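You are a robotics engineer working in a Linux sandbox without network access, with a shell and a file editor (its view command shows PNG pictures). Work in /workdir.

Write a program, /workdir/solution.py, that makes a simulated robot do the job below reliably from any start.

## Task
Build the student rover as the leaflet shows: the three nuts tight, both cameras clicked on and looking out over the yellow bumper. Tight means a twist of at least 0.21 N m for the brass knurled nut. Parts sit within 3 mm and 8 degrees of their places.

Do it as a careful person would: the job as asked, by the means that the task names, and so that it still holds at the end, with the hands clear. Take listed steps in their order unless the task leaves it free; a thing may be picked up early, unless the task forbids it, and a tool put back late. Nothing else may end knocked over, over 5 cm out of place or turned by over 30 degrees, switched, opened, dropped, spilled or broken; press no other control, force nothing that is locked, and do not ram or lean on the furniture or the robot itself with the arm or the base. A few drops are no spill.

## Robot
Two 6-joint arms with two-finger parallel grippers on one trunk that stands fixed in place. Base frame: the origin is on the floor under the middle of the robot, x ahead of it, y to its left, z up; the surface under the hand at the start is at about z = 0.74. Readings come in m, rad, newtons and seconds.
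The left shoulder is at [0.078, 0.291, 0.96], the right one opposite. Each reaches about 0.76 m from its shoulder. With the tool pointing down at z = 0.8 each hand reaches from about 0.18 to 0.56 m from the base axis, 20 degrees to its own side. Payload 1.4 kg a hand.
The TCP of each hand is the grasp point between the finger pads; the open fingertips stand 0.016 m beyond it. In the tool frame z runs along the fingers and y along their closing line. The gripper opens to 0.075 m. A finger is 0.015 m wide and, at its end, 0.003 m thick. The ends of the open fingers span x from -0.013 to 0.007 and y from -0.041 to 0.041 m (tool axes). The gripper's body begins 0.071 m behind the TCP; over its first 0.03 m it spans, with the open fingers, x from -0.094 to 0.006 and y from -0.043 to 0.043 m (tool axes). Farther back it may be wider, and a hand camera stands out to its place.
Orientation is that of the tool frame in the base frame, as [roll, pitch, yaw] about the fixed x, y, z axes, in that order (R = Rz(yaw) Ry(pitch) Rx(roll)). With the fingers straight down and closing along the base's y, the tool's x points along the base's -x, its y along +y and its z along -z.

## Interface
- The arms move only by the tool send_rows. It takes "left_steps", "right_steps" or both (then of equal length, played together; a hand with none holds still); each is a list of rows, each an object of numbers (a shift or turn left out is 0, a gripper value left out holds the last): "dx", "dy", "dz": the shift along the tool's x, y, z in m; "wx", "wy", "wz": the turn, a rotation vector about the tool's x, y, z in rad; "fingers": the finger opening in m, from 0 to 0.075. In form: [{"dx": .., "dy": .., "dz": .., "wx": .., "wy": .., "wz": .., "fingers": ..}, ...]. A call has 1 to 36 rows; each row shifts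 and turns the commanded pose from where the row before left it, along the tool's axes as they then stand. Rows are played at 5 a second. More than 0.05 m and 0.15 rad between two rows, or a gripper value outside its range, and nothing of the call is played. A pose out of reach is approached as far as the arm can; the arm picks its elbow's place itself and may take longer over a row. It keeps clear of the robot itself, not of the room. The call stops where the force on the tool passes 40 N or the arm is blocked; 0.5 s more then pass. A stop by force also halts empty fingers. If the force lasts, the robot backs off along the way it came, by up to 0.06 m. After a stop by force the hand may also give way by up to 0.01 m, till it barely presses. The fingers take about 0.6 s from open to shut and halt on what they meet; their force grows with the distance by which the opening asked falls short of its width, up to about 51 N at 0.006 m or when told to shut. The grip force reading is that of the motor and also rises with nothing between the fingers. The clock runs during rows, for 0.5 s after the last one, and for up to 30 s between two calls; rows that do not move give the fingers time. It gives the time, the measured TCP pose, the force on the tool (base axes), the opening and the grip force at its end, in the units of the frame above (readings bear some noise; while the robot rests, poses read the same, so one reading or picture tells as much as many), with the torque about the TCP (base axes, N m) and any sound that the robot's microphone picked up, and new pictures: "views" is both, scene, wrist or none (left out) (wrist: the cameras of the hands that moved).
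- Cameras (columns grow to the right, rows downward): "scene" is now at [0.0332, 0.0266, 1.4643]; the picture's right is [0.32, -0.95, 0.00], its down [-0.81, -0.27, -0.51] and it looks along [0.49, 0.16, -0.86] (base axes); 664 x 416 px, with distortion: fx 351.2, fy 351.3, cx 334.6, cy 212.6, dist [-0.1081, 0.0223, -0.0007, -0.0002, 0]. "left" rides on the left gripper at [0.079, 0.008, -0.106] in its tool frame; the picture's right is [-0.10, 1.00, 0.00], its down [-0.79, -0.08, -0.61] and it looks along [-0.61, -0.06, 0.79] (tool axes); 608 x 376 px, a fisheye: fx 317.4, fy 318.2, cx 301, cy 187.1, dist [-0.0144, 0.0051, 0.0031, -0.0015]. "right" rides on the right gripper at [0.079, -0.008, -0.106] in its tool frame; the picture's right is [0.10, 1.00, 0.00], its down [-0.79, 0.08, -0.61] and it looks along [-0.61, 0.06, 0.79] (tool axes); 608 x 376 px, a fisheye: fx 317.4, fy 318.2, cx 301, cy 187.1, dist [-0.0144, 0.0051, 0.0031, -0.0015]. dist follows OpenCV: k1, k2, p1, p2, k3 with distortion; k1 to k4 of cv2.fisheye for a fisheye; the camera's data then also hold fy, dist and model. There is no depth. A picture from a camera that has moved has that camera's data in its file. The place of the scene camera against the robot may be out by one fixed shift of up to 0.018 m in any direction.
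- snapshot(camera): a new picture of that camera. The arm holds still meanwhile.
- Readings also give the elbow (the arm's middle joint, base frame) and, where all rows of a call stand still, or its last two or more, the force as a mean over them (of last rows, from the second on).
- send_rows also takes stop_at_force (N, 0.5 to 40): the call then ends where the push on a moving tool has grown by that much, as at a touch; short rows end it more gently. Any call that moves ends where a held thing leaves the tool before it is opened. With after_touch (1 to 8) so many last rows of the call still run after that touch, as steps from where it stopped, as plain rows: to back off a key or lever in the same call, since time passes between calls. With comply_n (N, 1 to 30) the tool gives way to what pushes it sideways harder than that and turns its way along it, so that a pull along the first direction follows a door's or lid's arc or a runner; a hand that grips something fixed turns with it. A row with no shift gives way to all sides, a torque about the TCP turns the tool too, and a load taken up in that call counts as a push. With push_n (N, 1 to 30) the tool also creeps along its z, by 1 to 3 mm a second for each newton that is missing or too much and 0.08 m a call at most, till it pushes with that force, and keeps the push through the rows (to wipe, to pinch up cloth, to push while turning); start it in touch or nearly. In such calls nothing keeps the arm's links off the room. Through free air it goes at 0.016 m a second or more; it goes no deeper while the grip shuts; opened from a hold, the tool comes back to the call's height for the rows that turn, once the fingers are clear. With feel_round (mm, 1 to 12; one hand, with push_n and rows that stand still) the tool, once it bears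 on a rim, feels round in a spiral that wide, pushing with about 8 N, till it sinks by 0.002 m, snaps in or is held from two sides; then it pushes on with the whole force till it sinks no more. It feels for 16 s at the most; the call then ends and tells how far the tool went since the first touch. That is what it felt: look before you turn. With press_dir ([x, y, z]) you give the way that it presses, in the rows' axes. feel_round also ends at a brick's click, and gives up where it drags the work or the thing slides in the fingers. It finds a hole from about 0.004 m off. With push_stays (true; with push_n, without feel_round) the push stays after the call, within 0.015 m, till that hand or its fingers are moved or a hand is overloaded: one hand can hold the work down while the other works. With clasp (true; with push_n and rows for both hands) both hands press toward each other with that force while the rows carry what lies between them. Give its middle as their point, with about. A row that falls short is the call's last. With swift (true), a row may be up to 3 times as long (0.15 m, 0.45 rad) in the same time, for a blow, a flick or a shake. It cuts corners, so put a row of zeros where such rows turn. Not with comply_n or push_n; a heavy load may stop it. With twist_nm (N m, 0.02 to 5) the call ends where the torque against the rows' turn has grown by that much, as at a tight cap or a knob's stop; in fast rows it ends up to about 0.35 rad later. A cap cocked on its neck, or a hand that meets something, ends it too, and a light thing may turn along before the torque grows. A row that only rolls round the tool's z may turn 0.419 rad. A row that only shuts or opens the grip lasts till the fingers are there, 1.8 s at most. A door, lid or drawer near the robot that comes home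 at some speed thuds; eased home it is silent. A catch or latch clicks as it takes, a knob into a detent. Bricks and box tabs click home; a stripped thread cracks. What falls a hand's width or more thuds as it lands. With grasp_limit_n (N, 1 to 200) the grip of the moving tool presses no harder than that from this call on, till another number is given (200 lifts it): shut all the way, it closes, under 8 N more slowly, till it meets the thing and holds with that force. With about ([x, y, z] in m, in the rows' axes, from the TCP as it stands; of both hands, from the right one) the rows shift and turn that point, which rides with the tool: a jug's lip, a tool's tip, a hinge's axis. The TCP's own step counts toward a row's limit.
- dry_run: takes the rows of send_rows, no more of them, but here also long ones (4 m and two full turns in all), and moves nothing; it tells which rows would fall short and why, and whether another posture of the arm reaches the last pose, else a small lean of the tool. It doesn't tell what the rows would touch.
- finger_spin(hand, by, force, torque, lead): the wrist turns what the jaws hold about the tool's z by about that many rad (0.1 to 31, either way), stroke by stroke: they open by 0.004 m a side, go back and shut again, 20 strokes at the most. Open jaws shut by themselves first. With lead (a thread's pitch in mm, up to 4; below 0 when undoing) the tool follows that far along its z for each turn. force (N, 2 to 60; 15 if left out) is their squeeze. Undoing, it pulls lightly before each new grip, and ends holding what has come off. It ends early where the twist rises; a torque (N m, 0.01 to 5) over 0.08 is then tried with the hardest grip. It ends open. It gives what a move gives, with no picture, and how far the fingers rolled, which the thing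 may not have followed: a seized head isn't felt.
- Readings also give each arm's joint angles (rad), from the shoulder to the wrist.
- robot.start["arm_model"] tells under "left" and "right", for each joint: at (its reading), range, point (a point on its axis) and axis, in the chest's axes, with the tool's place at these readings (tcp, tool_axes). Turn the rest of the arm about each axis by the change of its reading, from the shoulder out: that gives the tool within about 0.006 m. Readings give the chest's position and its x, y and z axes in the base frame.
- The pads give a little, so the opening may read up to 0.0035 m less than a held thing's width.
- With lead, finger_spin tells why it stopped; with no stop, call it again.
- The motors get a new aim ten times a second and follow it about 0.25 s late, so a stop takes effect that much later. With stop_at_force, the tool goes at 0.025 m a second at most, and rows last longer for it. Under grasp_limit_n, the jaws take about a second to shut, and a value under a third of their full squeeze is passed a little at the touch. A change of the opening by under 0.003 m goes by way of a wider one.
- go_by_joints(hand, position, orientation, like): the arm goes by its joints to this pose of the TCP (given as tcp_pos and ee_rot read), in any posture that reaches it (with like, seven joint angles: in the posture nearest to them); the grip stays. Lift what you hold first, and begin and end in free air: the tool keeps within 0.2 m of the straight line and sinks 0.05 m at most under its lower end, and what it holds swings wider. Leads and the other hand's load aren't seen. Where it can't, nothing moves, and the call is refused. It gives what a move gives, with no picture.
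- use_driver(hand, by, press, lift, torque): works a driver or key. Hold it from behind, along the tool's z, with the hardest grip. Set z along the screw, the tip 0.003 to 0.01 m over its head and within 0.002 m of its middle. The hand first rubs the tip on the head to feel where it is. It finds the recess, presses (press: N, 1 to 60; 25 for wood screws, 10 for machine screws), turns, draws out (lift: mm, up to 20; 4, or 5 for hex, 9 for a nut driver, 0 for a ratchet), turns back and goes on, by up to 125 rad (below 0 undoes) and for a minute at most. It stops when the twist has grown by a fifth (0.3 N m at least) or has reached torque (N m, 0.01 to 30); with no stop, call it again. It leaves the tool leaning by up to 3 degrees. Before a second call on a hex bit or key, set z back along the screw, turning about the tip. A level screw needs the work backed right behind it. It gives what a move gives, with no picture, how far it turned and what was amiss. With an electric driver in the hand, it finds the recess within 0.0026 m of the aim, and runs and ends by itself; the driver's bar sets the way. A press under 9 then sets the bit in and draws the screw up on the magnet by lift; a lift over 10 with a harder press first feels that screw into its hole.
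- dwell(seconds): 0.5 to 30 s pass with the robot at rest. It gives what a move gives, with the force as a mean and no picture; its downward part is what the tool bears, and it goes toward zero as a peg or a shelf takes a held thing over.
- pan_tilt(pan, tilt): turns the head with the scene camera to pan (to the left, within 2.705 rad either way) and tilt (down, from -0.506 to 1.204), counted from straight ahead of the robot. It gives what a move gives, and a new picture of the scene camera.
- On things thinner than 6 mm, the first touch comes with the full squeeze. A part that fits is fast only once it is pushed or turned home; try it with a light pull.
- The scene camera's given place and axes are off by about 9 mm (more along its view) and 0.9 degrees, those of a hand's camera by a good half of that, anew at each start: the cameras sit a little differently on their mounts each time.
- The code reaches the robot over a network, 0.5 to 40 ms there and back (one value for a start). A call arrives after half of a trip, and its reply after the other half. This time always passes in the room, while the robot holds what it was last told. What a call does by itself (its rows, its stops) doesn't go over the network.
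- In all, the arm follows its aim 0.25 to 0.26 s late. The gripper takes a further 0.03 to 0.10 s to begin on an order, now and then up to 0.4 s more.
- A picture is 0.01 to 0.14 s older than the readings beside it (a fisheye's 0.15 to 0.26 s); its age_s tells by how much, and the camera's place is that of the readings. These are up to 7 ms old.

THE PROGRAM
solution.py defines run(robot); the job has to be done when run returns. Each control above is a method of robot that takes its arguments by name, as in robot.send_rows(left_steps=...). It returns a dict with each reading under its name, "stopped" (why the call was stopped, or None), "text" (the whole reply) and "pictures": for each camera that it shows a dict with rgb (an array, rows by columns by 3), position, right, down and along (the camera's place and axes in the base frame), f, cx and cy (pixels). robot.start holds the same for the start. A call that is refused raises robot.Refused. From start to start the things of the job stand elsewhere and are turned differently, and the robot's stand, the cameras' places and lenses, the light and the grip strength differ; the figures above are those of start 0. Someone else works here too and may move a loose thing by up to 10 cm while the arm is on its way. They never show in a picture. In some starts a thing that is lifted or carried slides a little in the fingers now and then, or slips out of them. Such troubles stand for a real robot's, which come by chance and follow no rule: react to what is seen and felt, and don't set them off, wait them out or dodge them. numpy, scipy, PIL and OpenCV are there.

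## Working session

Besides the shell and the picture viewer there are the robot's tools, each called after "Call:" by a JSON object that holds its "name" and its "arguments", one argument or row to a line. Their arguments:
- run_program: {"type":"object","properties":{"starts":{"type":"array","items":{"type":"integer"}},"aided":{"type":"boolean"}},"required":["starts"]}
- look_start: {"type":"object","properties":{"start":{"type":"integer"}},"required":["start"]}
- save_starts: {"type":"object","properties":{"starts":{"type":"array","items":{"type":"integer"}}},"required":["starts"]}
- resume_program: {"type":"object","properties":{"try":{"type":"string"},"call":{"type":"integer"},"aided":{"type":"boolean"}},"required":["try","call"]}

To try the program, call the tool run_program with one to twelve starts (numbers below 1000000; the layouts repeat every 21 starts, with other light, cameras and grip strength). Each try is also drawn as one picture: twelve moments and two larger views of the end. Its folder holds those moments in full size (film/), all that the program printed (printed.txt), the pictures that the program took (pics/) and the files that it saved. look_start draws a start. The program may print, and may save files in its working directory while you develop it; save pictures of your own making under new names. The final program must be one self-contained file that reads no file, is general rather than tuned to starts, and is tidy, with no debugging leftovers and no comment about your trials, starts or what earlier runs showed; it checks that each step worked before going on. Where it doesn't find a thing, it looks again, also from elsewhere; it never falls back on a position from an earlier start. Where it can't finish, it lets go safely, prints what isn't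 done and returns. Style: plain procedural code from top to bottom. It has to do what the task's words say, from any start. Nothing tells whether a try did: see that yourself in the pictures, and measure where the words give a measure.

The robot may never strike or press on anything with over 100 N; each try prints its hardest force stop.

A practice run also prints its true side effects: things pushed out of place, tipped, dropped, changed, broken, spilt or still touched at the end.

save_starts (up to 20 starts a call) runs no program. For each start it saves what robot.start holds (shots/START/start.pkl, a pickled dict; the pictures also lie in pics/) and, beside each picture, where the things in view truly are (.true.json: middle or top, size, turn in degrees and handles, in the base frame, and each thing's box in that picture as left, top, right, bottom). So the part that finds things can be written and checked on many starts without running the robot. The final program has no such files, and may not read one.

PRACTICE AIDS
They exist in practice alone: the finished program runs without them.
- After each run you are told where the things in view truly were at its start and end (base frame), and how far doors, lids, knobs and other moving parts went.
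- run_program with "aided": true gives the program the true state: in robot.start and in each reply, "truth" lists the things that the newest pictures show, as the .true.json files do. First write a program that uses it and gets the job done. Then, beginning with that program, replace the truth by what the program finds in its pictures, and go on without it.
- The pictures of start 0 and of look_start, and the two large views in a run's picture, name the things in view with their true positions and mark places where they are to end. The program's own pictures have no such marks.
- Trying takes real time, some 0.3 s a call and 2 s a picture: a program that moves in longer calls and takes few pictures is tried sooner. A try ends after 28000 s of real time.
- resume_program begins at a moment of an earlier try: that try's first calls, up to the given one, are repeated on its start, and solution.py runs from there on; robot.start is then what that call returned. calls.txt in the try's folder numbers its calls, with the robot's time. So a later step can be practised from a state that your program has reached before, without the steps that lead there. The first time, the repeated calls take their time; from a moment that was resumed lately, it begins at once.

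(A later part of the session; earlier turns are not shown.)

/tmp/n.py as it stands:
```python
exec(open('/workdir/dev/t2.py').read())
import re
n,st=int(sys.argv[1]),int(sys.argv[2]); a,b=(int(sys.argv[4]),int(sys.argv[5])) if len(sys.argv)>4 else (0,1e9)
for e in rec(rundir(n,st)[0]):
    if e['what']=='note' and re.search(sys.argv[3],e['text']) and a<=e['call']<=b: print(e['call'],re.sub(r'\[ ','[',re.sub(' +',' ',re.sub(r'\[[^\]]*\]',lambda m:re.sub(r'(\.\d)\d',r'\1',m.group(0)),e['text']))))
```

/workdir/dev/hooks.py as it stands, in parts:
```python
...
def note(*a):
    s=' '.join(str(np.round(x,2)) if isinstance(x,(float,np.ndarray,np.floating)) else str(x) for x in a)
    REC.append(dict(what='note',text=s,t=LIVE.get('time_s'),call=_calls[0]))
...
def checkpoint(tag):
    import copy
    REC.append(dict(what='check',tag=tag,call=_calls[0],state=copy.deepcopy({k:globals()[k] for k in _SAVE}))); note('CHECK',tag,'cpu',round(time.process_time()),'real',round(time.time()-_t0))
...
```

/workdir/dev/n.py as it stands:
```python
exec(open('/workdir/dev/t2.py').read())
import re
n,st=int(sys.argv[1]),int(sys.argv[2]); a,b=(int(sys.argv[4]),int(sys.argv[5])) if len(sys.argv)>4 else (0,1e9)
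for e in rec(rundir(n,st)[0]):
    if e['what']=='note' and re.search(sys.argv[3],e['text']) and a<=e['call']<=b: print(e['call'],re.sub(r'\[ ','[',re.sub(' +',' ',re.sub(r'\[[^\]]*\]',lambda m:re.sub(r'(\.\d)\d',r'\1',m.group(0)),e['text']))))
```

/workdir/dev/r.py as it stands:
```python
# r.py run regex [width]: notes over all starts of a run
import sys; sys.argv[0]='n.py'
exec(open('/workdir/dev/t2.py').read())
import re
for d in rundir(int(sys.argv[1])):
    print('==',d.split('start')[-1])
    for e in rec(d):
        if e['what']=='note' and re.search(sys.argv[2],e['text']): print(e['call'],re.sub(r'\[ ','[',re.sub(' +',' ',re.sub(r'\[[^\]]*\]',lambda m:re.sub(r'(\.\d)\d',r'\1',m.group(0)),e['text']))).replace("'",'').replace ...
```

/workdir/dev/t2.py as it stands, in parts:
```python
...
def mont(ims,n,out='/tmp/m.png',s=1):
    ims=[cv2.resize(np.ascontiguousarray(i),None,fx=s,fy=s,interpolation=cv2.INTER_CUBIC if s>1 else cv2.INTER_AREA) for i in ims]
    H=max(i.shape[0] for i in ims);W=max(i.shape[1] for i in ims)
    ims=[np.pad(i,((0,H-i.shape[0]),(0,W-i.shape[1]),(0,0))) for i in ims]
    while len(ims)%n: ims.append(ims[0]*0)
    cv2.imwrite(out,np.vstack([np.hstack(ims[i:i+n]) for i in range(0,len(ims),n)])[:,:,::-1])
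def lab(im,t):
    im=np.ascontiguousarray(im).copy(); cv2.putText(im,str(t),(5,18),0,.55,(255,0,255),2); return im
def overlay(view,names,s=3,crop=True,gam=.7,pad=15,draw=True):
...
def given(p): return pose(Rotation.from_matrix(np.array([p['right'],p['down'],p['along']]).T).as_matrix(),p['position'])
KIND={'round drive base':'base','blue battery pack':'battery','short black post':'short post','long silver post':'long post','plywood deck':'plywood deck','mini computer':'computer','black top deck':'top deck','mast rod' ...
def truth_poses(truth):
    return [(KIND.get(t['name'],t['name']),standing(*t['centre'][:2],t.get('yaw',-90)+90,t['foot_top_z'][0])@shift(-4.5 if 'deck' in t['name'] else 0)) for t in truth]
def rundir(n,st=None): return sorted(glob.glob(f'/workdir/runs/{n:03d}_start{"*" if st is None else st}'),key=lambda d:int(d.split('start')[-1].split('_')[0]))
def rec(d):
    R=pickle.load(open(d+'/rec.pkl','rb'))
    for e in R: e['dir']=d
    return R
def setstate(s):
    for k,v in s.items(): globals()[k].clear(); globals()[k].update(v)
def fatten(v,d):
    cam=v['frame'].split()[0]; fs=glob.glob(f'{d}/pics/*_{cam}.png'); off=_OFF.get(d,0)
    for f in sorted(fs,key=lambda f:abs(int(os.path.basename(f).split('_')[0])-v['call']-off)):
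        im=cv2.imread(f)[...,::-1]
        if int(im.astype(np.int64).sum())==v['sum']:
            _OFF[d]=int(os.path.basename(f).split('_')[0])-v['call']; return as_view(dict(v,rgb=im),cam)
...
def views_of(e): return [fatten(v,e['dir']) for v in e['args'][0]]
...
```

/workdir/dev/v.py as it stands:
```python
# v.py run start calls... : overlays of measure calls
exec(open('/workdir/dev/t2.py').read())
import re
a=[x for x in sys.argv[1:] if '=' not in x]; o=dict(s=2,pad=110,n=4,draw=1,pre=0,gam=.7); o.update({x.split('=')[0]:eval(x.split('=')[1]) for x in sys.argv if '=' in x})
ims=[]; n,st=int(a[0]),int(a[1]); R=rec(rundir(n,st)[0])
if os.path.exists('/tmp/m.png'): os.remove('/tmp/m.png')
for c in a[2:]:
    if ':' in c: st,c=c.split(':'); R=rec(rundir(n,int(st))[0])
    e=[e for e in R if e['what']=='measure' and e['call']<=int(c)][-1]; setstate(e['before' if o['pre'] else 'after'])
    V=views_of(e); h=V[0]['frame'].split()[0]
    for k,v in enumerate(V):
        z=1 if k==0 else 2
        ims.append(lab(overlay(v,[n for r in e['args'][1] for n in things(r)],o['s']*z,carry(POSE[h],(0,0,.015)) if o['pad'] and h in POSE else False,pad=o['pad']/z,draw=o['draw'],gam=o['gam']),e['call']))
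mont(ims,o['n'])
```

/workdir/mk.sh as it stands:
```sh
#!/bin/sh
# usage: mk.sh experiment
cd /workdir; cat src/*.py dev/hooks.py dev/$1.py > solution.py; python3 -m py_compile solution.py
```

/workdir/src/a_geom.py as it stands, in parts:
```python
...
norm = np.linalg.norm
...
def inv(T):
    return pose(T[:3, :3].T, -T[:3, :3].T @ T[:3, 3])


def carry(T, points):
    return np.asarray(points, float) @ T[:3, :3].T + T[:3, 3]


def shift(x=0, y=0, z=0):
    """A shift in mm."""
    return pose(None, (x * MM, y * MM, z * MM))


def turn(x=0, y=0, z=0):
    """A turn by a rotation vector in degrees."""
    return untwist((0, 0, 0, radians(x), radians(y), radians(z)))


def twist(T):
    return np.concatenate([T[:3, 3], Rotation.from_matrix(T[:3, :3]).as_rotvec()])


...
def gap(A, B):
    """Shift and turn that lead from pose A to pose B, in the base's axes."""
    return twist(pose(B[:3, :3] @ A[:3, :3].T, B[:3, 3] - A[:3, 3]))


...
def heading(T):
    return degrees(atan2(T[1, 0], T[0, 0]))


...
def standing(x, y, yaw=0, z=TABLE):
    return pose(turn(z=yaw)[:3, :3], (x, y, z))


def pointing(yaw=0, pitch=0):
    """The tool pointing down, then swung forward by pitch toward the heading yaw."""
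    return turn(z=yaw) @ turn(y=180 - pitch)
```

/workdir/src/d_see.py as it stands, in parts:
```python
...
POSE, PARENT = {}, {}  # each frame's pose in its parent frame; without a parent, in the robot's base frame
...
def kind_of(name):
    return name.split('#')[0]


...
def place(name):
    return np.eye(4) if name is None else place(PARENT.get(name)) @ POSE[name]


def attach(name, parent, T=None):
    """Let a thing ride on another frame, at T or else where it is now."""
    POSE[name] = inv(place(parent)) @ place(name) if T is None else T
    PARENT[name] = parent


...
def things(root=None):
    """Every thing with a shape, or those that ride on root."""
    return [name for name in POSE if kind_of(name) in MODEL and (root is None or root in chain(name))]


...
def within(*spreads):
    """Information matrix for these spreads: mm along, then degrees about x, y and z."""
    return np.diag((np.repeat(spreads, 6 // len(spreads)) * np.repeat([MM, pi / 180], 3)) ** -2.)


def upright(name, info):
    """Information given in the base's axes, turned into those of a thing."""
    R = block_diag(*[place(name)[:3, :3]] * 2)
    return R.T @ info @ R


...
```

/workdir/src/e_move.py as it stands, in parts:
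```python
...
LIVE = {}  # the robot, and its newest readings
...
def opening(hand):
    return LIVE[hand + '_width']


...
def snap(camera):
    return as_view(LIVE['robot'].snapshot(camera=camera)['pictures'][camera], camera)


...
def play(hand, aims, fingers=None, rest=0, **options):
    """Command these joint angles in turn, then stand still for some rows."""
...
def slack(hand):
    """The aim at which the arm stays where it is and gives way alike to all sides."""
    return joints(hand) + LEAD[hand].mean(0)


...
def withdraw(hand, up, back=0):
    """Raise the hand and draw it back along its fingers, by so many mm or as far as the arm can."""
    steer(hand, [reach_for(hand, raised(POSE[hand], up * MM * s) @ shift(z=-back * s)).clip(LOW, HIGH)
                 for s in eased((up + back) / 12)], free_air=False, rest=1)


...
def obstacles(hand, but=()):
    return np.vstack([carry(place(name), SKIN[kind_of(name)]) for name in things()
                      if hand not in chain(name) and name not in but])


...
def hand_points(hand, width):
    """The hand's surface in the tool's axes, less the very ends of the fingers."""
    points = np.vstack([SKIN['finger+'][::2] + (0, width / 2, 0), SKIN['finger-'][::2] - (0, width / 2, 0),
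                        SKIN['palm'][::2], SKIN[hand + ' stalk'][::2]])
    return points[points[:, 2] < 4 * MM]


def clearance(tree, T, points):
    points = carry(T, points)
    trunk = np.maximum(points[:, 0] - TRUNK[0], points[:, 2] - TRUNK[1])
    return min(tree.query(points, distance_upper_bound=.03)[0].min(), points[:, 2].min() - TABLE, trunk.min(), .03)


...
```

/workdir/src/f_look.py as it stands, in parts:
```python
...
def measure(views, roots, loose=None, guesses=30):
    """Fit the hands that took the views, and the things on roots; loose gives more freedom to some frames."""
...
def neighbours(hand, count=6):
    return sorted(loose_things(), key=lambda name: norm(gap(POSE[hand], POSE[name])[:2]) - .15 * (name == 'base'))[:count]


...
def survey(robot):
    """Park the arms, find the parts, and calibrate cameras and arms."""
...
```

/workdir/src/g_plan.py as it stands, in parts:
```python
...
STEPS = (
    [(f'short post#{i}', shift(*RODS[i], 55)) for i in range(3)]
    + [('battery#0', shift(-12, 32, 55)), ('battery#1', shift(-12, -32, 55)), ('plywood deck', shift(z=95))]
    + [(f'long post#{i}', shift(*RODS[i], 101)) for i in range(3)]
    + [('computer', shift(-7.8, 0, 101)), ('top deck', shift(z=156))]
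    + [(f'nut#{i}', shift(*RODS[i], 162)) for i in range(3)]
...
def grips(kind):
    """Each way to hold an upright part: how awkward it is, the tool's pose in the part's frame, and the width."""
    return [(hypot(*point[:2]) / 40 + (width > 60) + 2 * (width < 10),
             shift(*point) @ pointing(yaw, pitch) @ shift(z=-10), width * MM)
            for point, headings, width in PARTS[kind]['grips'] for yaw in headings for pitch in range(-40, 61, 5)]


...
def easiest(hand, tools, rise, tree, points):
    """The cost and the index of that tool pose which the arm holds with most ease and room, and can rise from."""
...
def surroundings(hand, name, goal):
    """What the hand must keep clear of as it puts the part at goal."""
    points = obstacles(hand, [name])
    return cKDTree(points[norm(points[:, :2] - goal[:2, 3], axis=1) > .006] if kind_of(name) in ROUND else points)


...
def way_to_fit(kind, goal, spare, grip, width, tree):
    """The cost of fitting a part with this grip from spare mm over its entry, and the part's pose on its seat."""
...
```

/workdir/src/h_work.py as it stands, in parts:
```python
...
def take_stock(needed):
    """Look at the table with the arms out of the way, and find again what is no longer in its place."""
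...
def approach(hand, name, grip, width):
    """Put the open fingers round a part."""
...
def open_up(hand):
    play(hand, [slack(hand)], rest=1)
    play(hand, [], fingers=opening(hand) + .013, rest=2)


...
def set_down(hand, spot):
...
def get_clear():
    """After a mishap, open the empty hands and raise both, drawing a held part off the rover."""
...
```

```bash
cd /workdir; python3 dev/n.py 21 101 'PLAN|pick look' 750 880; cat > /tmp/a.py <<'E'
exec(open('/workdir/dev/t2.py').read())
d=rundir(21,101)[0]; R=rec(d); ims=[]
last=None
for e in R:
    if e['what']=='truth' and 500<e['call']<800:
        T=[(t['centre'],t['tilt']) for t in e['truth'] if 'nut' in t['name'] and t['centre'][2]<.77]
        if T and T!=last: print(e['call'],T); last=T
for e in R:
    if e['what']=='check' and e['tag'] in('survey','put top deck','put nut#0'): print(e['tag'],[e['state']['POSE']['nut#%d'%i][:2,3]*1e3 for i in range(3)],e['state']['POSE']['base'][:2,3]*1e3)
e=[e for e in R if e['what']=='find' and e['call']==519][-1]; setstate(e['after']); v=fatten(e['args'][0][0],d)
ims.append(overlay(v,['nut#0','nut#1','nut#2','black camera'],3,pad=15))
for c in (756,785,791):
    e=[e for e in R if e['what']=='measure' and e['call']<=c][-1]; setstate(e['after']); v=views_of(e)[0]
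    ims.append(lab(overlay(v,['nut#1','nut#2','black camera'],2.5,np.array([.37,.03,.75]),pad=60),e['call']))
mont(ims,4)
E
python3 /tmp/a.py
```

```text
753 PLAN nut#1 0.78 left 27 l0 p0 y-40 rel0
756 pick look nut#1 0.38 [0.6 0.3 -1.1 10.0 1.6 4. ]
766 PLAN nut#1 0.78 left 27 l0 p0 y-40 rel0
769 pick look nut#1 0.37 [1.5 0.7 -1.4 7.9 -2.6 4.2]
794 PLAN nut#1 8.18 right 27 l172 p-37 y-50 p45 y60 to l90 0.39 -0.03
797 pick look nut#1 0.64 [2.1 -2.1 1.8 6.4 0.8 -8.1]
800 pick look nut#1 0.62 [2.0 -1.4 2.2 8.7 3.2 -5.8]
818 PLAN nut#1 3.78 left 27 l90 p-35 y60 rel55
821 pick look nut#1 0.44 [0.7 1.6 -1.0 -1.4 1.3 1.7]
824 pick look nut#1 0.47 [-0.6 0.7 -1.0 -2.6 5.3 -2.3 ]
503 [([0.376, 0.03, 0.748], 0)]
519 [([0.376, 0.03, 0.748], 0), ([0.425, -0.062, 0.748], 0), ([0.349, -0.104, 0.748], 0)]
536 [([0.376, 0.03, 0.748], 0), ([0.349, -0.104, 0.748], 0)]
592 [([0.376, 0.03, 0.748], 0)]
603 [([0.376, 0.03, 0.748], 0), ([0.349, -0.104, 0.748], 0)]
survey [array([377.73, -35.48]), array([383.01,  14.96]), array([ 344.3 , -121.89])] [471.76 206.12]
put top deck [array([378.04, -34.42]), array([381.96,  14.9 ]), array([ 342.29, -121.9 ])] [471.51 207.67]
```

View /tmp/m.png

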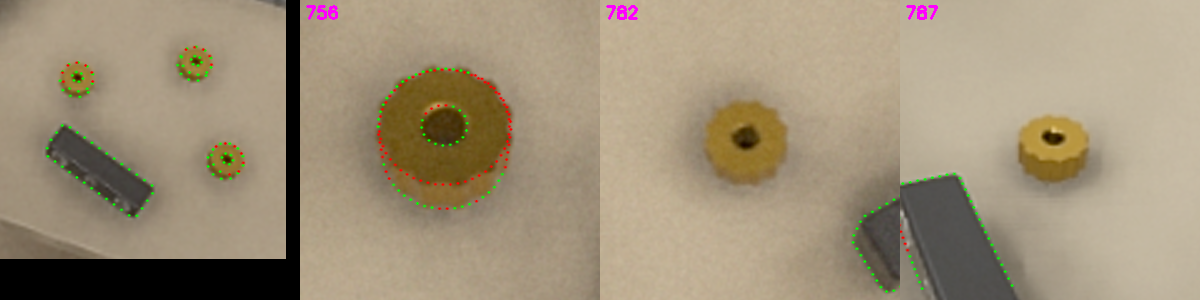

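```bash
cd /workdir; cat > dev/sv.py <<'E'
import sys; sys.argv[0]='n.py'
exec(open('/workdir/dev/t2.py').read())
KIND.update({'stereo camera':'black camera','white mast camera':'white camera'})
def errs(P,PA,TR):
    POSE.clear();POSE.update(P);PARENT.clear();PARENT.update(PA); E={}
    for n in things():
        c=[T for k,T in TR if k==kind_of(n) and T[2,3]<.76]
        if c: E[n]=min((gap(T,place(n))[:2]*1e3 for T in c),key=norm)
    return E
for d in rundir(int(sys.argv[1])):
    R=rec(d); TR=[x for e in R if e['what']=='truth' and e['call']<45 for x in truth_poses(e['truth'])]
    S=[e for e in R if e['what']=='check'][0]['state']; E=errs(S['POSE'],S['PARENT'],TR); B=[e for e in R if e['what']=='take_bearings']
    print(d[-3:],'base',E['base'].round(),' '.join('%s %.0f'%(n[:3],norm(E[n]-E['base'])) for n in E if n[-1] not in '12' and n[:2] not in('sh','lo') and n!='base'),'|',' '.join('%.2f'%e['result'] for e in B),'|',' '.join('%.0f'%max(norm(X[n]-X['base']) for n in X if 'nut' in n) for X in [errs(s['POSE'],s['PARENT'],TR) for s in [B[0]['before']]+[e['after'] for e in B]]))
E
python3 dev/sv.py 21; python3 dev/r.py 21 'PLAN (cross|ply)' | tr '\n' ';' | sed 's/PLAN //g; s/plywood deck/ply/g; s/left//g; s/l0//g'; echo; python3 dev/n.py 21 103 'gripped|at grip' 1190 1300;  python3 dev/n.py 21 106 'gripped|at grip' 1140 1180
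```

```text
100 base [ 1. -2.] top 3 ply 4 bat 4 cro 4 com 6 nut 201 mas 6 | 0.75 0.77 0.70 0.71 0.72 0.73 0.73 | 208 203 203 201 201 201 200 201
101 base [-0. -4.] top 8 ply 8 bat 6 cro 5 com 7 nut 62 mas 8 | 0.68 0.76 0.68 0.64 0.70 0.71 0.68 | 144 146 146 149 149 149 149 151
102 base [ 1. -3.] top 4 ply 4 bat 3 cro 2 com 4 nut 2 mas 4 | 0.66 0.68 0.65 0.65 0.69 0.69 0.71 | 141 141 141 141 141 141 141 141
103 base [-0. -1.] top 8 ply 9 bat 5 cro 6 com 8 nut 52 mas 8 | 0.77 0.80 0.78 0.75 0.69 0.71 0.72 | 143 143 143 143 143 143 143 143
104 base [ 0. -3.] top 4 ply 4 bat 3 cro 2 com 5 nut 172 mas 4 | 0.77 0.79 0.74 0.75 0.69 0.73 0.71 | 176 172 172 172 172 172 172 172
105 base [ 1. -2.] top 1 ply 2 bat 1 cro 1 com 1 nut 197 mas 1 | 0.75 0.76 0.72 0.75 0.63 0.63 0.66 | 205 201 201 201 201 201 201 197
106 base [-0. -1.] top 2 ply 2 bat 1 cro 2 com 2 nut 120 mas 2 | 0.77 0.78 0.72 0.71 0.70 0.72 0.72 | 124 120 120 120 120 119 119 120
107 base [0. 1.] top 4 ply 4 bat 2 cro 1 com 6 nut 47 mas 5 | 0.76 0.77 0.74 0.76 0.65 0.66 0.68 | 132 132 132 127 126 126 126 126
108 base [ 1. -3.] top 5 ply 4 bat 4 cro 4 com 6 nut 4 mas 7 | 0.76 0.79 0.69 0.70 0.70 0.66 0.73 | 187 187 187 191 193 193 193 193
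109 base [0. 2.] top 7 ply 8 bat 7 cro 4 com 9 nut 55 mas 10 | 0.79 0.79 0.76 0.76 0.71 0.66 0.71 | 158 151 151 151 151 151 151 152
110 base [ 1. -1.] top 2 ply 2 bat 2 cro 2 com 3 nut 118 mas 4 | 0.74 0.77 0.72 0.73 0.67 0.69 0.69 | 124 126 126 127 118 118 118 118
111 base [-0. -0.] top 2 ply 2 bat 1 cro 1 com 1 nut 0 mas 1 | 0.78 0.79 0.75 0.76 0.71 0.66 0.71 | 98 91 91 91 90 91 91 91
== 100;215 ply 1.88  55  p5 y90 rel5;== 101;217 ply 2.12  55  p5 y88 rel5;== 102;236 ply 1.99  55  p5 y85 rel5;1192 crossbar 2.75  8  p25 y-21 rel25;== 103;212 ply 3.86  55  p-0 y-268 re;242 ply 3.69  55  p0 y30 re;1189 crossbar 3.23  8  p30 y-18 rel30;1214 crossbar 2.76  8 l1 p31 y-1 rel30;1246 crossbar 2.86  8 l2 p32 y10 rel30;1281 crossbar 2.82  8 l2 p32 y2 rel30;== 104;201 ply 2.1  55  p5 y81 rel5;1149 crossbar 3.08  8  p25 y-28 rel25;== 105;236 ply 2.15  55  p5 y85 rel5;1133 crossbar 3.21  20  p-25 y86 rel25;== 106;221 ply 2.34  55  p5 y-269 rel5;1136 crossbar 2.93  8  p25 y10 rel25;1163 crossbar 2.89  8 l2 p32 y20 rel30;== 107;258 ply 3.81  55  p0 y86 re;1209 crossbar 3.07  8  p30 y-50 rel30;== 108;199 ply 2.12  55  p5 y-270 rel5;233 ply 2.14  55  p5 y-270 rel5;1104 crossbar 3.41  8  p30 y49 rel30;== 109;231 ply 4.81  3  p15 y-2 rel15;1119 crossbar 3.9  8  p30 y43 rel30;== 110;249 ply 3.82  55  p0 y88 re;276 ply 3.7  55  p0 y30 re;1159 crossbar 2.74  20  p-20 y-93 rel20;== 111;215 ply 2.22  55  p5 y85 rel5;1102 crossbar 3.64  8  p25 y-42 rel25;
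1201 at grip [1.6 -0.1 0.8 -0.3 -8.5 1.8]
1204 gripped 0.0 40.7 0.83 [14.6 7.2 -12.0 146.8 2.4 238.5]
1222 at grip [0.3 -0.2 0.8 -0.5 -4.5 -1.5]
1225 gripped 0.0 36.5 0.81 [11.7 8.4 -8.5 95.2 -19.2 161.5]
1257 at grip [0.5 0.9 1.2 2.3 -6.7 1.3]
1260 gripped 0.0 41.1 0.51 [8.9 -22.3 -8.0 -239.4 -17.1 -338.7]
1293 at grip [-0.2 1.3 0.7 0.8 -0.8 -1.1]
1296 gripped 6.4 54.2 0.79 [2.2 -0.4 -2.9 -26.4 -11.4 -52.3]
1150 at grip [0.2 0.4 0.7 1.5 -6.9 -0.9]
1153 gripped 0.0 37.7 0.8 [12.3 0.8 -7.7 65.1 18.3 135.1]
1170 at grip [0.0 0.2 1.1 -1.1 -0.8 1.9]
1173 gripped 6.4 53.7 0.78 [3.0 0.1 -3.7 18.9 -8.9 20.4 ]
```

```bash
cd /workdir; cat > /tmp/a.py <<'E'
import sys; sys.argv[0]='n.py'
exec(open('/workdir/dev/t2.py').read())
for d in rundir(21):
    R=rec(d); C={e['tag']:e['state'] for e in R if e['what']=='check'}; o=d[-3:]
    B=[e for e in R if e['what']=='take_bearings']
    for n in ('nut#0','nut#1','nut#2','black camera','white camera','computer'):
        j=[norm((e['after']['POSE'][n]-e['after']['POSE']['base']-e['before']['POSE'][n]+e['before']['POSE']['base'])[:2,3])*1e3 for e in B]
        if max(j)>4: o+=f' {n[:5]} {np.round(j).astype(int)}'
    if 'put mast#1' in C:
        setstate(C['put mast#1']); seat=dict(STEPS)['crossbar']; goal=place('base')@seat; tree=surroundings('left','crossbar',goal)
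        W=[(a+way_to_fit('crossbar',goal,12,g,w,tree)[0],degrees(asin(-g[2,0])),w) for a,g,w in grips('crossbar')]
        o+=' x%.3f body %.1f p%.0f stud %.1f p%.0f'%(goal[0,3],*min(x for x in W if x[2]>.01 and x[1]<46)[:2],*min(x for x in W if x[2]<.01)[:2])
    setstate(C['put battery#1']); n='plywood deck'; goal=place('base')@dict(STEPS)[n]; tree=surroundings('left',n,goal)
    c,g=min(((a+way_to_fit(n,goal,12,g,w,tree)[0],g) for a,g,w in grips(n) if w>.01),key=lambda x:x[0]); o+=' ply %.1f free %.1f'%(c,clearance(tree,goal@g,hand_points('left',.06))*1e3)
    print(o)
E
python3 /tmp/a.py; python3 dev/r.py 21 'gripped [5-7]\.' | grep -v == | cut -d' ' -f3- | tr '\n' ';'
```

```text
100 nut#0 [5 0 2 1 0 0 0] nut#1 [5 0 0 1 0 0 0] black [1 0 4 2 0 0 1] compu [14  0  6 12  0  0  1] ply 1.5 free 9.3
101 nut#0 [6 0 0 1 0 0 4] nut#1 [8 0 0 1 4 0 2] black [ 0  0  0  0  1  0 11] white [0 0 0 0 6 1 0] compu [18  0  1  6  1  0  1] ply 1.7 free 9.3
102 compu [6 0 1 6 1 0 0] x0.495 body inf p-40 stud 2.3 p25 ply 1.6 free 9.6
103 nut#0 [0 0 0 0 0 0 4] black [0 0 0 0 4 0 0] compu [6 0 1 1 1 0 0] x0.525 body inf p-40 stud 2.3 p30 ply 1.7 free 11.9
104 nut#0 [5 0 1 1 0 0 0] compu [5 0 7 1 0 0 7] x0.498 body 2.3 p-35 stud 2.2 p25 ply 1.5 free 10.0
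105 nut#0 [4 0 1 1 1 0 8] nut#1 [3 0 0 1 1 0 5] nut#2 [0 0 0 0 9 0 3] white [0 0 0 0 4 1 7] compu [4 0 1 1 1 0 7] x0.496 body 1.8 p-25 stud 2.3 p25 ply 1.5 free 10.0
106 nut#0 [5 0 1 1 1 0 1] compu [13  0  1  1  6  0  2] x0.513 body inf p-40 stud 2.4 p30 ply 2.0 free 9.6
107 nut#0 [5 0 0 1 0 0 1] nut#2 [0 0 5 1 0 0 0] compu [6 0 1 1 0 0 1] x0.501 body inf p-40 stud 2.3 p30 ply 1.7 free 11.9
108 nut#0 [1 0 0 5 5 0 0] nut#1 [0 0 5 5 1 0 0] nut#2 [0 0 0 0 7 0 0] black [0 0 0 0 1 0 5] white [0 0 0 0 4 0 0] compu [15  0 13  7  2  0  0] x0.498 body inf p-40 stud 2.3 p25 ply 1.7 free 9.6
109 nut#0 [1 0 0 4 0 0 1] nut#2 [7 0 1 1 0 0 1] black [1 0 0 0 0 0 4] compu [7 0 1 1 1 0 1] x0.500 body inf p-40 stud 2.3 p30 ply inf free 2.9
110 nut#0 [3 0 1 9 0 0 0] nut#2 [0 0 0 5 0 0 0] black [0 0 0 0 0 0 6] compu [7 0 1 2 1 0 1] x0.493 body 1.5 p45 stud 2.3 p30 ply 1.4 free 9.6
111 nut#0 [0 0 0 0 5 0 0] nut#1 [6 0 1 1 0 0 1] nut#2 [0 0 0 0 0 0 6] black [0 0 7 2 0 0 1] white [0 0 0 0 5 0 0] compu [16  0  1  2  2  0  5] x0.490 body inf p-40 stud 2.3 p30 ply 1.9 free 9.3
6.2 49.7 0.8 [2.3 -0.4 -2.7 -13.3 -3.9 -19.0];6.4 54.2 0.79 [2.2 -0.4 -2.9 -26.4 -11.4 -52.3];6.3 58.0 0.83 [2.2 0.0 -1.7 3.2 7.0 -6.7];6.4 53.7 0.78 [3.0 0.1 -3.7 18.9 -8.9 20.4 ];6.5 51.9 0.82 [3.7 -0.0 -3.5 3.4 3. -0.7];6.2 59.7 0.84 [1.6 0.3 -2.6 31.0 9.2 56.7];6.3 50.6 0.84 [2.8 0.2 -2.9 31.2 12.5 51.0];6.5 52.9 0.84 [4.0 -0.2 -2.7 -10.4 6.5 -34.3];
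```

```bash
cd /workdir; python3 dev/v.py 21 103 1201 1204 1296 1300 s=3 pad=55 n=5 draw=0; python3 dev/n.py 21 103 '^load' 1296 1330
```

```text
1303 load 0.89 0.68 935.0 [0.0 0. -0.1 3.7 7.1 -0.3]
1310 load 0.86 0.68 967.5 [-0. 0.0 -0.0 5.1 4.2 0.0]
1314 load 0.85 0.68 965.0 [0.0 0.1 -0.0 6.1 2.0 1.2]
1317 load 0.8 0.68 991.5 [-0.0 0.1 0.1 6.6 1.1 -0.8]
```

View /tmp/m.png

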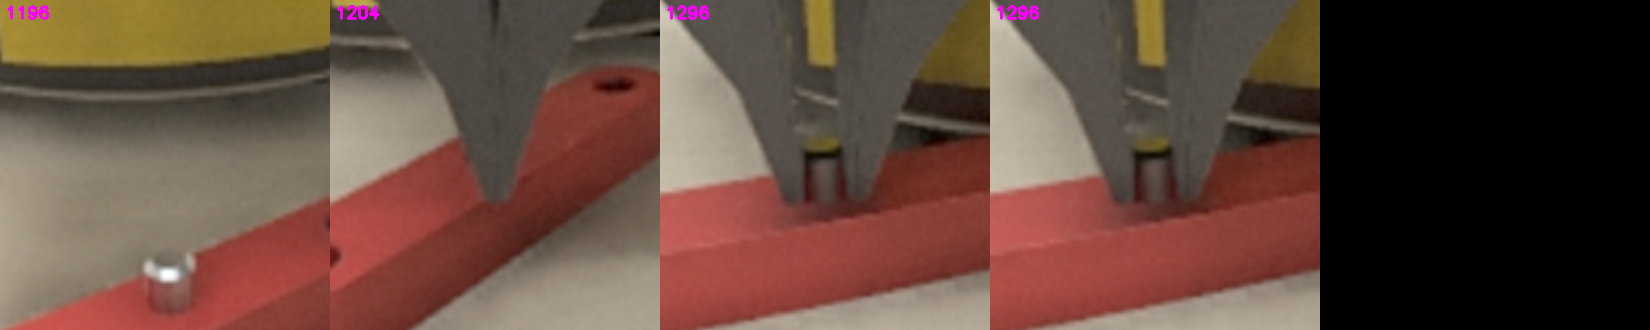

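```bash
cd /workdir; cat > dev/x5.py <<'E'
def experiment(robot):
    survey(robot); checkpoint('survey'); name='crossbar'; hand='left'
    V=[(0,22,30,200),(0,22,30,15),(3,22,30,200),(3,22,30,15),(6,22,30,200),(3,21,30,30),(3,22.5,40,200),(2,21.3,20,200)]
    for x,z,p,F in V:
        best=easiest(hand,[place(name)@shift(z=z)@turn(z=a)@shift(x)@pointing(0,p)@shift(z=-10) for a in range(-45,46,15)],.045,cKDTree(obstacles(hand,[name])),hand_points(hand,.03))
        if best[0]==np.inf: note('VAR',x,z,p,F,'none'); continue
        grip=shift(z=z)@turn(z=-45+15*best[1])@shift(x)@pointing(0,p)@shift(z=-10)
        approach(hand,name,grip,.008); before=place(name)
        play(hand, [slack(hand)], fingers=.011, rest=1)
        play(hand, [], fingers=0, rest=6, grasp_limit_n=F)
        view=snap(hand); measure([view], neighbours(hand, 7) + [name], {name: upright(name, within(1.5, 1.5, .1, .7, .7, 3))})
        note('VAR',x,z,p,F,-45+15*best[1],opening(hand)*1e3,LIVE['left_gripper_force'],twist(inv(before)@place(name))[[0,1,5]]*(1e3,1e3,57))
        open_up(hand); POSE[name]=standing(*POSE[name][:2,3],heading(POSE[name])); withdraw(hand,30)
E
./mk.sh x5
```

```text
(no output)
```

Call:
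{"name": "run_program", "arguments": {
  "starts": [103,106,104],
  "aided": true
}}

```text
start 103: the program ran to its end; ended at 179 s after 140 calls; force stops 0; side effects: none; picture: runs/022_start103/film.png
truly, at the start (base frame, m): round drive base middle [0.511, 0.231, 0.826], turned -79.0 degrees; blue battery pack middle [0.449, 0.046, 0.755], turned -75.0 degrees; blue battery pack middle [0.435, -0.029, 0.755], turned -90.0 degrees; short black post middle [0.534, 0.02, 0.774], turned -90.0 degrees; long silver post middle [0.586, 0.02, 0.782], turned -90.0 degrees; short black post middle [0.534, -0.03, 0.774], turned -90.0 degrees; long silver post middle [0.586, -0.03, 0.782], turned -90.0 degrees; short black post middle [0.534, -0.08, 0.774], turned -90.0 degrees; long silver post middle [0.586, -0.08, 0.782], turned -90.0 degrees; plywood deck middle [0.345, 0.501, 0.748], turned -86.0 degrees; mini computer middle [0.43, -0.101, 0.754], turned -99.0 degrees; black top deck middle [0.529, 0.503, 0.75], turned -97.0 degrees; mast rod middle [0.534, -0.13, 0.789], turned -90.0 degrees; mast rod middle [0.586, -0.13, 0.789], turned -90.0 degrees; red crossbar middle [0.323, 0.304, 0.751], turned -76.0 degrees; brass knurled nut middle [0.373, 0.038, 0.748], turned -179.0 degrees
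truly, at the end (base frame, m): round drive base middle [0.511, 0.231, 0.826], turned -79.0 degrees; blue battery pack middle [0.449, 0.046, 0.755], turned -75.0 degrees; blue battery pack middle [0.435, -0.029, 0.755], turned -90.0 degrees; short black post middle [0.534, 0.02, 0.774], turned -90.0 degrees; long silver post middle [0.586, 0.02, 0.782], turned -90.0 degrees; short black post middle [0.534, -0.03, 0.774], turned -90.0 degrees; long silver post middle [0.586, -0.03, 0.782], turned -90.0 degrees; short black post middle [0.534, -0.08, 0.774], turned -90.0 degrees; long silver post middle [0.586, -0.08, 0.782], turned -90.0 degrees; plywood deck middle [0.345, 0.501, 0.748], turned -86.0 degrees; mini computer middle [0.43, -0.101, 0.754], turned -99.0 degrees; black top deck middle [0.529, 0.503, 0.75], turned -97.0 degrees; mast rod middle [0.534, -0.13, 0.789], turned -90.0 degrees; mast rod middle [0.586, -0.13, 0.789], turned -90.0 degrees; red crossbar middle [0.374, 0.312, 0.751], turned -25.0 degrees; brass knurled nut middle [0.373, 0.038, 0.748], turned -179.0 degrees

start 106: the program ran to its end; ended at 68 s after 38 calls; force stops 0; side effects: none; picture: runs/022_start106/film.png
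truly, at the start (base frame, m): round drive base middle [0.499, 0.238, 0.826], turned -87.0 degrees; blue battery pack middle [0.451, 0.031, 0.755], turned -91.0 degrees; blue battery pack middle [0.542, 0.081, 0.755], turned -78.0 degrees; short black post middle [0.534, 0.02, 0.774], turned -90.0 degrees; long silver post middle [0.586, 0.02, 0.782], turned -90.0 degrees; short black post middle [0.534, -0.03, 0.774], turned -90.0 degrees; long silver post middle [0.586, -0.03, 0.782], turned -90.0 degrees; short black post middle [0.534, -0.08, 0.774], turned -90.0 degrees; long silver post middle [0.586, -0.08, 0.782], turned -90.0 degrees; plywood deck middle [0.351, 0.496, 0.748], turned -88.0 degrees; mini computer middle [0.459, -0.131, 0.754], turned -63.0 degrees; black top deck middle [0.53, 0.476, 0.75], turned -87.0 degrees; mast rod middle [0.534, -0.13, 0.789], turned -90.0 degrees; mast rod middle [0.586, -0.13, 0.789], turned -90.0 degrees; red crossbar middle [0.332, 0.287, 0.751], turned -64.0 degrees; brass knurled nut middle [0.351, 0.065, 0.748], turned -171.0 degrees
truly, at the end (base frame, m): round drive base middle [0.499, 0.238, 0.826], turned -87.0 degrees; blue battery pack middle [0.451, 0.031, 0.755], turned -91.0 degrees; blue battery pack middle [0.542, 0.081, 0.755], turned -78.0 degrees; short black post middle [0.534, 0.02, 0.774], turned -90.0 degrees; long silver post middle [0.586, 0.02, 0.782], turned -90.0 degrees; short black post middle [0.534, -0.03, 0.774], turned -90.0 degrees; long silver post middle [0.586, -0.03, 0.782], turned -90.0 degrees; short black post middle [0.534, -0.08, 0.774], turned -90.0 degrees; long silver post middle [0.586, -0.08, 0.782], turned -90.0 degrees; plywood deck middle [0.351, 0.496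, 0.748], turned -88.0 degrees; mini computer middle [0.459, -0.131, 0.754], turned -63.0 degrees; black top deck middle [0.53, 0.476, 0.75], turned -87.0 degrees; mast rod middle [0.534, -0.13, 0.789], turned -90.0 degrees; mast rod middle [0.586, -0.13, 0.789], turned -90.0 degrees; red crossbar middle [0.32, 0.238, 0.751], turned -68.0 degrees; brass knurled nut middle [0.351, 0.065, 0.748], turned -171.0 degrees

start 104: the program ran to its end; ended at 234 s after 173 calls; force stops 0; side effects: none; picture: runs/022_start104/film.png
truly, at the start (base frame, m): round drive base middle [0.484, 0.204, 0.826], turned -85.0 degrees; blue battery pack middle [0.431, 0.036, 0.755], turned -86.0 degrees; blue battery pack middle [0.454, -0.037, 0.755], turned -92.0 degrees; short black post middle [0.534, 0.02, 0.774], turned -90.0 degrees; long silver post middle [0.586, 0.02, 0.782], turned -90.0 degrees; short black post middle [0.534, -0.03, 0.774], turned -90.0 degrees; long silver post middle [0.586, -0.03, 0.782], turned -90.0 degrees; short black post middle [0.534, -0.08, 0.774], turned -90.0 degrees; long silver post middle [0.586, -0.08, 0.782], turned -90.0 degrees; plywood deck middle [0.351, 0.463, 0.748], turned -99.0 degrees; mini computer middle [0.446, -0.151, 0.754], turned -85.0 degrees; black top deck middle [0.529, 0.475, 0.75], turned -87.0 degrees; mast rod middle [0.534, -0.13, 0.789], turned -90.0 degrees; mast rod middle [0.586, -0.13, 0.789], turned -90.0 degrees; red crossbar middle [0.317, 0.256, 0.751], turned -73.0 degrees; brass knurled nut middle [0.333, 0.068, 0.748], turned 175.0 degrees
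truly, at the end (base frame, m): round drive base middle [0.484, 0.204, 0.826], turned -85.0 degrees; blue battery pack middle [0.431, 0.036, 0.755], turned -86.0 degrees; blue battery pack middle [0.454, -0.037, 0.755], turned -92.0 degrees; short black post middle [0.534, 0.02, 0.774], turned -90.0 degrees; long silver post middle [0.586, 0.02, 0.782], turned -90.0 degrees; short black post middle [0.534, -0.03, 0.774], turned -90.0 degrees; long silver post middle [0.586, -0.03, 0.782], turned -90.0 degrees; short black post middle [0.534, -0.08, 0.774], turned -90.0 degrees; long silver post middle [0.586, -0.08, 0.782], turned -90.0 degrees; plywood deck middle [0.351, 0.463, 0.748], turned -99.0 degrees; mini computer middle [0.446, -0.151, 0.754], turned -85.0 degrees; black top deck middle [0.529, 0.475, 0.75], turned -87.0 degrees; mast rod middle [0.534, -0.13, 0.789], turned -90.0 degrees; mast rod middle [0.586, -0.13, 0.789], turned -90.0 degrees; red crossbar middle [0.346, 0.269, 0.751], turned -54.0 degrees; brass knurled nut middle [0.333, 0.068, 0.748], turned 175.0 degrees
```

```bash
cd /workdir; python3 dev/r.py 22 'VAR|CRASH'
```

```text
== 103
48 VAR 0 22 30 200 -45 6.4 53.4 [7.0 -5.0 0.0]
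62 VAR 0 22 30 15 -30 0.0 0.0 [17.8 -7.1 7.7]
75 VAR 3 22 30 200 -15 0.0 38.7 [19.6 -3.5 14.7]
88 VAR 3 22 30 15 -30 6.8 11.9 [6.4 -2.9 -1.6]
102 VAR 6 22 30 200 -30 0.0 40.4 [-0.9 4.9 15.2]
120 VAR 3 21 30 30 -45 6.4 48.0 [5.0 -0.4 -5.6]
134 VAR 3 22.5 40 200 -45 6.0 54.2 [-0.2 0.6 -0.8]
140 CRASH [(approach, 1470)] Trouble(the crossbar is not where it was)
== 104
52 VAR 0 22 30 200 30 6.3 58.3 [4.8 1.9 3.9]
70 VAR 0 22 30 15 15 7.1 9.5 [6.2 0.7 1.0]
88 VAR 3 22 30 200 -45 6.3 57.8 [0.4 0.6 12.3]
102 VAR 3 22 30 15 0 6.5 42.8 [5.7 -0.7 2.1]
120 VAR 6 22 30 200 -45 6.3 58.6 [1.4 -0.2 -0.3 ]
138 VAR 3 21 30 30 -45 6.5 49.5 [7.2 -4.4 -1.0]
153 VAR 3 22.5 40 200 0 6.3 58.2 [2.5 0.7 0.5]
170 VAR 2 21.3 20 200 -45 6.3 57.9 [2.0 -1.0 -0.1]
== 106
38 CRASH [(approach, 1470)] Trouble(the crossbar is not where it was)
```

```bash
cd /workdir; cat > dev/x5.py <<'E'
def experiment(robot):
    survey(robot); checkpoint('survey'); name='crossbar'; hand='left'; home=standing(.315,POSE[name][1,3],0)
    V=[(3,22.5,40,200),(4.5,22,30,200),(5,22.5,40,200),(7,22,30,200),(4.5,23.5,30,200),(3,21.3,20,200)]*4
    for k,(x,z,p,F) in enumerate(V):
        best=easiest(hand,[place(name)@shift(z=z)@turn(z=a)@shift(x)@pointing(0,p)@shift(z=-10) for a in range(-45,46,15)],.045,cKDTree(obstacles(hand,[name])),hand_points(hand,.03))
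        if best[0]==np.inf: note('VAR',x,z,p,F,'none'); continue
        grip=shift(z=z)@turn(z=-45+15*best[1])@shift(x)@pointing(0,p)@shift(z=-10)
        try: approach(hand,name,grip,.008)
        except Trouble: get_clear(); take_stock(name); continue
        before=place(name); h0=POSE[hand]
        play(hand, [slack(hand)], fingers=.011, rest=1)
        play(hand, [], fingers=0, rest=4, grasp_limit_n=F)
        view=snap(hand); measure([view], neighbours(hand, 7) + [name], {name: upright(name, within(1.5, 1.5, .1, .7, .7, 3))})
        A=before@turn(z=-45+15*best[1])
        note('VAR',x,z,p,-45+15*best[1],opening(hand)*1e3,twist(inv(A)@place(name))[:2]*1e3,heading(inv(before)@place(name)),(carry(inv(A)@h0,(.0065,0,.016))*1e3)-(0,0,13.5))
        if opening(hand)>.004 and norm(gap(home,place(name))[:2])>.012:
            attach('grip#' + hand, hand, shift(z=8)); attach(name, 'grip#' + hand); withdraw(hand,20); set_down(hand,home)
        else:
            open_up(hand); POSE[name]=standing(*POSE[name][:2,3],heading(POSE[name])); withdraw(hand,30)
E
./mk.sh x5
```

```text
(no output)
```

Call:
{"name": "run_program", "arguments": {
  "starts": [102,105,104],
  "aided": true
}}

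```text
start 102: the program ran to its end; ended at 144 s after 106 calls; force stops 0; side effects: rt crossbar is still touched; picture: runs/023_start102/film.png
truly, at the start (base frame, m): round drive base middle [0.481, 0.209, 0.826], turned -93.0 degrees; blue battery pack middle [0.461, 0.044, 0.755], turned -87.0 degrees; blue battery pack middle [0.44, -0.015, 0.755], turned -93.0 degrees; short black post middle [0.534, 0.02, 0.774], turned -90.0 degrees; long silver post middle [0.586, 0.02, 0.782], turned -90.0 degrees; short black post middle [0.534, -0.03, 0.774], turned -90.0 degrees; long silver post middle [0.586, -0.03, 0.782], turned -90.0 degrees; short black post middle [0.534, -0.08, 0.774], turned -90.0 degrees; long silver post middle [0.586, -0.08, 0.782], turned -90.0 degrees; plywood deck middle [0.341, 0.463, 0.748], turned -94.0 degrees; mini computer middle [0.458, -0.123, 0.754], turned -112.0 degrees; black top deck middle [0.531, 0.455, 0.75], turned -82.0 degrees; mast rod middle [0.534, -0.13, 0.789], turned -90.0 degrees; mast rod middle [0.586, -0.13, 0.789], turned -90.0 degrees; red crossbar middle [0.319, 0.278, 0.751], turned -110.0 degrees; brass knurled nut middle [0.377, 0.041, 0.748], turned 174.0 degrees
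truly, at the end (base frame, m): round drive base middle [0.481, 0.209, 0.826], turned -93.0 degrees; blue battery pack middle [0.461, 0.044, 0.755], turned -87.0 degrees; blue battery pack middle [0.44, -0.015, 0.755], turned -93.0 degrees; short black post middle [0.534, 0.02, 0.774], turned -90.0 degrees; long silver post middle [0.586, 0.02, 0.782], turned -90.0 degrees; short black post middle [0.534, -0.03, 0.774], turned -90.0 degrees; long silver post middle [0.586, -0.03, 0.782], turned -90.0 degrees; short black post middle [0.534, -0.08, 0.774], turned -90.0 degrees; long silver post middle [0.586, -0.08, 0.782], turned -90.0 degrees; plywood deck middle [0.341, 0.463, 0.748], turned -94.0 degrees; mini computer middle [0.458, -0.123, 0.754], turned -112.0 degrees; black top deck middle [0.531, 0.455, 0.75], turned -82.0 degrees; mast rod middle [0.534, -0.13, 0.789], turned -90.0 degrees; mast rod middle [0.586, -0.13, 0.789], turned -90.0 degrees; red crossbar middle [0.313, 0.281, 0.774], turned -84.0 degrees; brass knurled nut middle [0.377, 0.041, 0.748], turned 174.0 degrees

start 105: the program ran to its end; ended at 331 s after 258 calls; force stops 0; side effects: rt crossbar is still touched; picture: runs/023_start105/film.png
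truly, at the start (base frame, m): round drive base middle [0.482, 0.208, 0.826], turned -79.0 degrees; blue battery pack middle [0.465, 0.041, 0.755], turned -93.0 degrees; blue battery pack middle [0.438, -0.038, 0.755], turned -93.0 degrees; short black post middle [0.534, 0.02, 0.774], turned -90.0 degrees; long silver post middle [0.586, 0.02, 0.782], turned -90.0 degrees; short black post middle [0.534, -0.03, 0.774], turned -90.0 degrees; long silver post middle [0.586, -0.03, 0.782], turned -90.0 degrees; short black post middle [0.534, -0.08, 0.774], turned -90.0 degrees; long silver post middle [0.586, -0.08, 0.782], turned -90.0 degrees; plywood deck middle [0.345, 0.503, 0.748], turned -95.0 degrees; mini computer middle [0.453, -0.135, 0.754], turned -92.0 degrees; black top deck middle [0.541, 0.499, 0.75], turned -104.0 degrees; mast rod middle [0.534, -0.13, 0.789], turned -90.0 degrees; mast rod middle [0.586, -0.13, 0.789], turned -90.0 degrees; red crossbar middle [0.293, 0.306, 0.751], turned -94.0 degrees; brass knurled nut middle [0.307, 0.05, 0.748], turned -177.0 degrees
truly, at the end (base frame, m): round drive base middle [0.482, 0.208, 0.826], turned -79.0 degrees; blue battery pack middle [0.465, 0.041, 0.755], turned -93.0 degrees; blue battery pack middle [0.438, -0.038, 0.755], turned -93.0 degrees; short black post middle [0.534, 0.02, 0.774], turned -90.0 degrees; long silver post middle [0.586, 0.02, 0.782], turned -90.0 degrees; short black post middle [0.534, -0.03, 0.774], turned -90.0 degrees; long silver post middle [0.586, -0.03, 0.782], turned -90.0 degrees; short black post middle [0.534, -0.08, 0.774], turned -90.0 degrees; long silver post middle [0.586, -0.08, 0.782], turned -90.0 degrees; plywood deck middle [0.345, 0.503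, 0.748], turned -95.0 degrees; mini computer middle [0.453, -0.135, 0.754], turned -92.0 degrees; black top deck middle [0.541, 0.499, 0.75], turned -104.0 degrees; mast rod middle [0.534, -0.13, 0.789], turned -90.0 degrees; mast rod middle [0.586, -0.13, 0.789], turned -90.0 degrees; red crossbar middle [0.316, 0.304, 0.776], turned -91.0 degrees; brass knurled nut middle [0.307, 0.05, 0.748], turned -177.0 degrees

start 104: the program ran to its end; ended at 524 s after 420 calls; force stops 0; side effects: none; picture: runs/023_start104/film.png
truly, at the start (base frame, m): round drive base middle [0.484, 0.204, 0.826], turned -85.0 degrees; blue battery pack middle [0.431, 0.036, 0.755], turned -86.0 degrees; blue battery pack middle [0.454, -0.037, 0.755], turned -92.0 degrees; short black post middle [0.534, 0.02, 0.774], turned -90.0 degrees; long silver post middle [0.586, 0.02, 0.782], turned -90.0 degrees; short black post middle [0.534, -0.03, 0.774], turned -90.0 degrees; long silver post middle [0.586, -0.03, 0.782], turned -90.0 degrees; short black post middle [0.534, -0.08, 0.774], turned -90.0 degrees; long silver post middle [0.586, -0.08, 0.782], turned -90.0 degrees; plywood deck middle [0.351, 0.463, 0.748], turned -99.0 degrees; mini computer middle [0.446, -0.151, 0.754], turned -85.0 degrees; black top deck middle [0.529, 0.475, 0.75], turned -87.0 degrees; mast rod middle [0.534, -0.13, 0.789], turned -90.0 degrees; mast rod middle [0.586, -0.13, 0.789], turned -90.0 degrees; red crossbar middle [0.317, 0.256, 0.751], turned -73.0 degrees; brass knurled nut middle [0.333, 0.068, 0.748], turned 175.0 degrees
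truly, at the end (base frame, m): round drive base middle [0.484, 0.204, 0.826], turned -85.0 degrees; blue battery pack middle [0.431, 0.036, 0.755], turned -86.0 degrees; blue battery pack middle [0.454, -0.037, 0.755], turned -92.0 degrees; short black post middle [0.534, 0.02, 0.774], turned -90.0 degrees; long silver post middle [0.586, 0.02, 0.782], turned -90.0 degrees; short black post middle [0.534, -0.03, 0.774], turned -90.0 degrees; long silver post middle [0.586, -0.03, 0.782], turned -90.0 degrees; short black post middle [0.534, -0.08, 0.774], turned -90.0 degrees; long silver post middle [0.586, -0.08, 0.782], turned -90.0 degrees; plywood deck middle [0.351, 0.463, 0.748], turned -99.0 degrees; mini computer middle [0.446, -0.151, 0.754], turned -85.0 degrees; black top deck middle [0.529, 0.475, 0.75], turned -87.0 degrees; mast rod middle [0.534, -0.13, 0.789], turned -90.0 degrees; mast rod middle [0.586, -0.13, 0.789], turned -90.0 degrees; red crossbar middle [0.318, 0.257, 0.751], turned -90.0 degrees; brass knurled nut middle [0.333, 0.068, 0.748], turned 175.0 degrees
```

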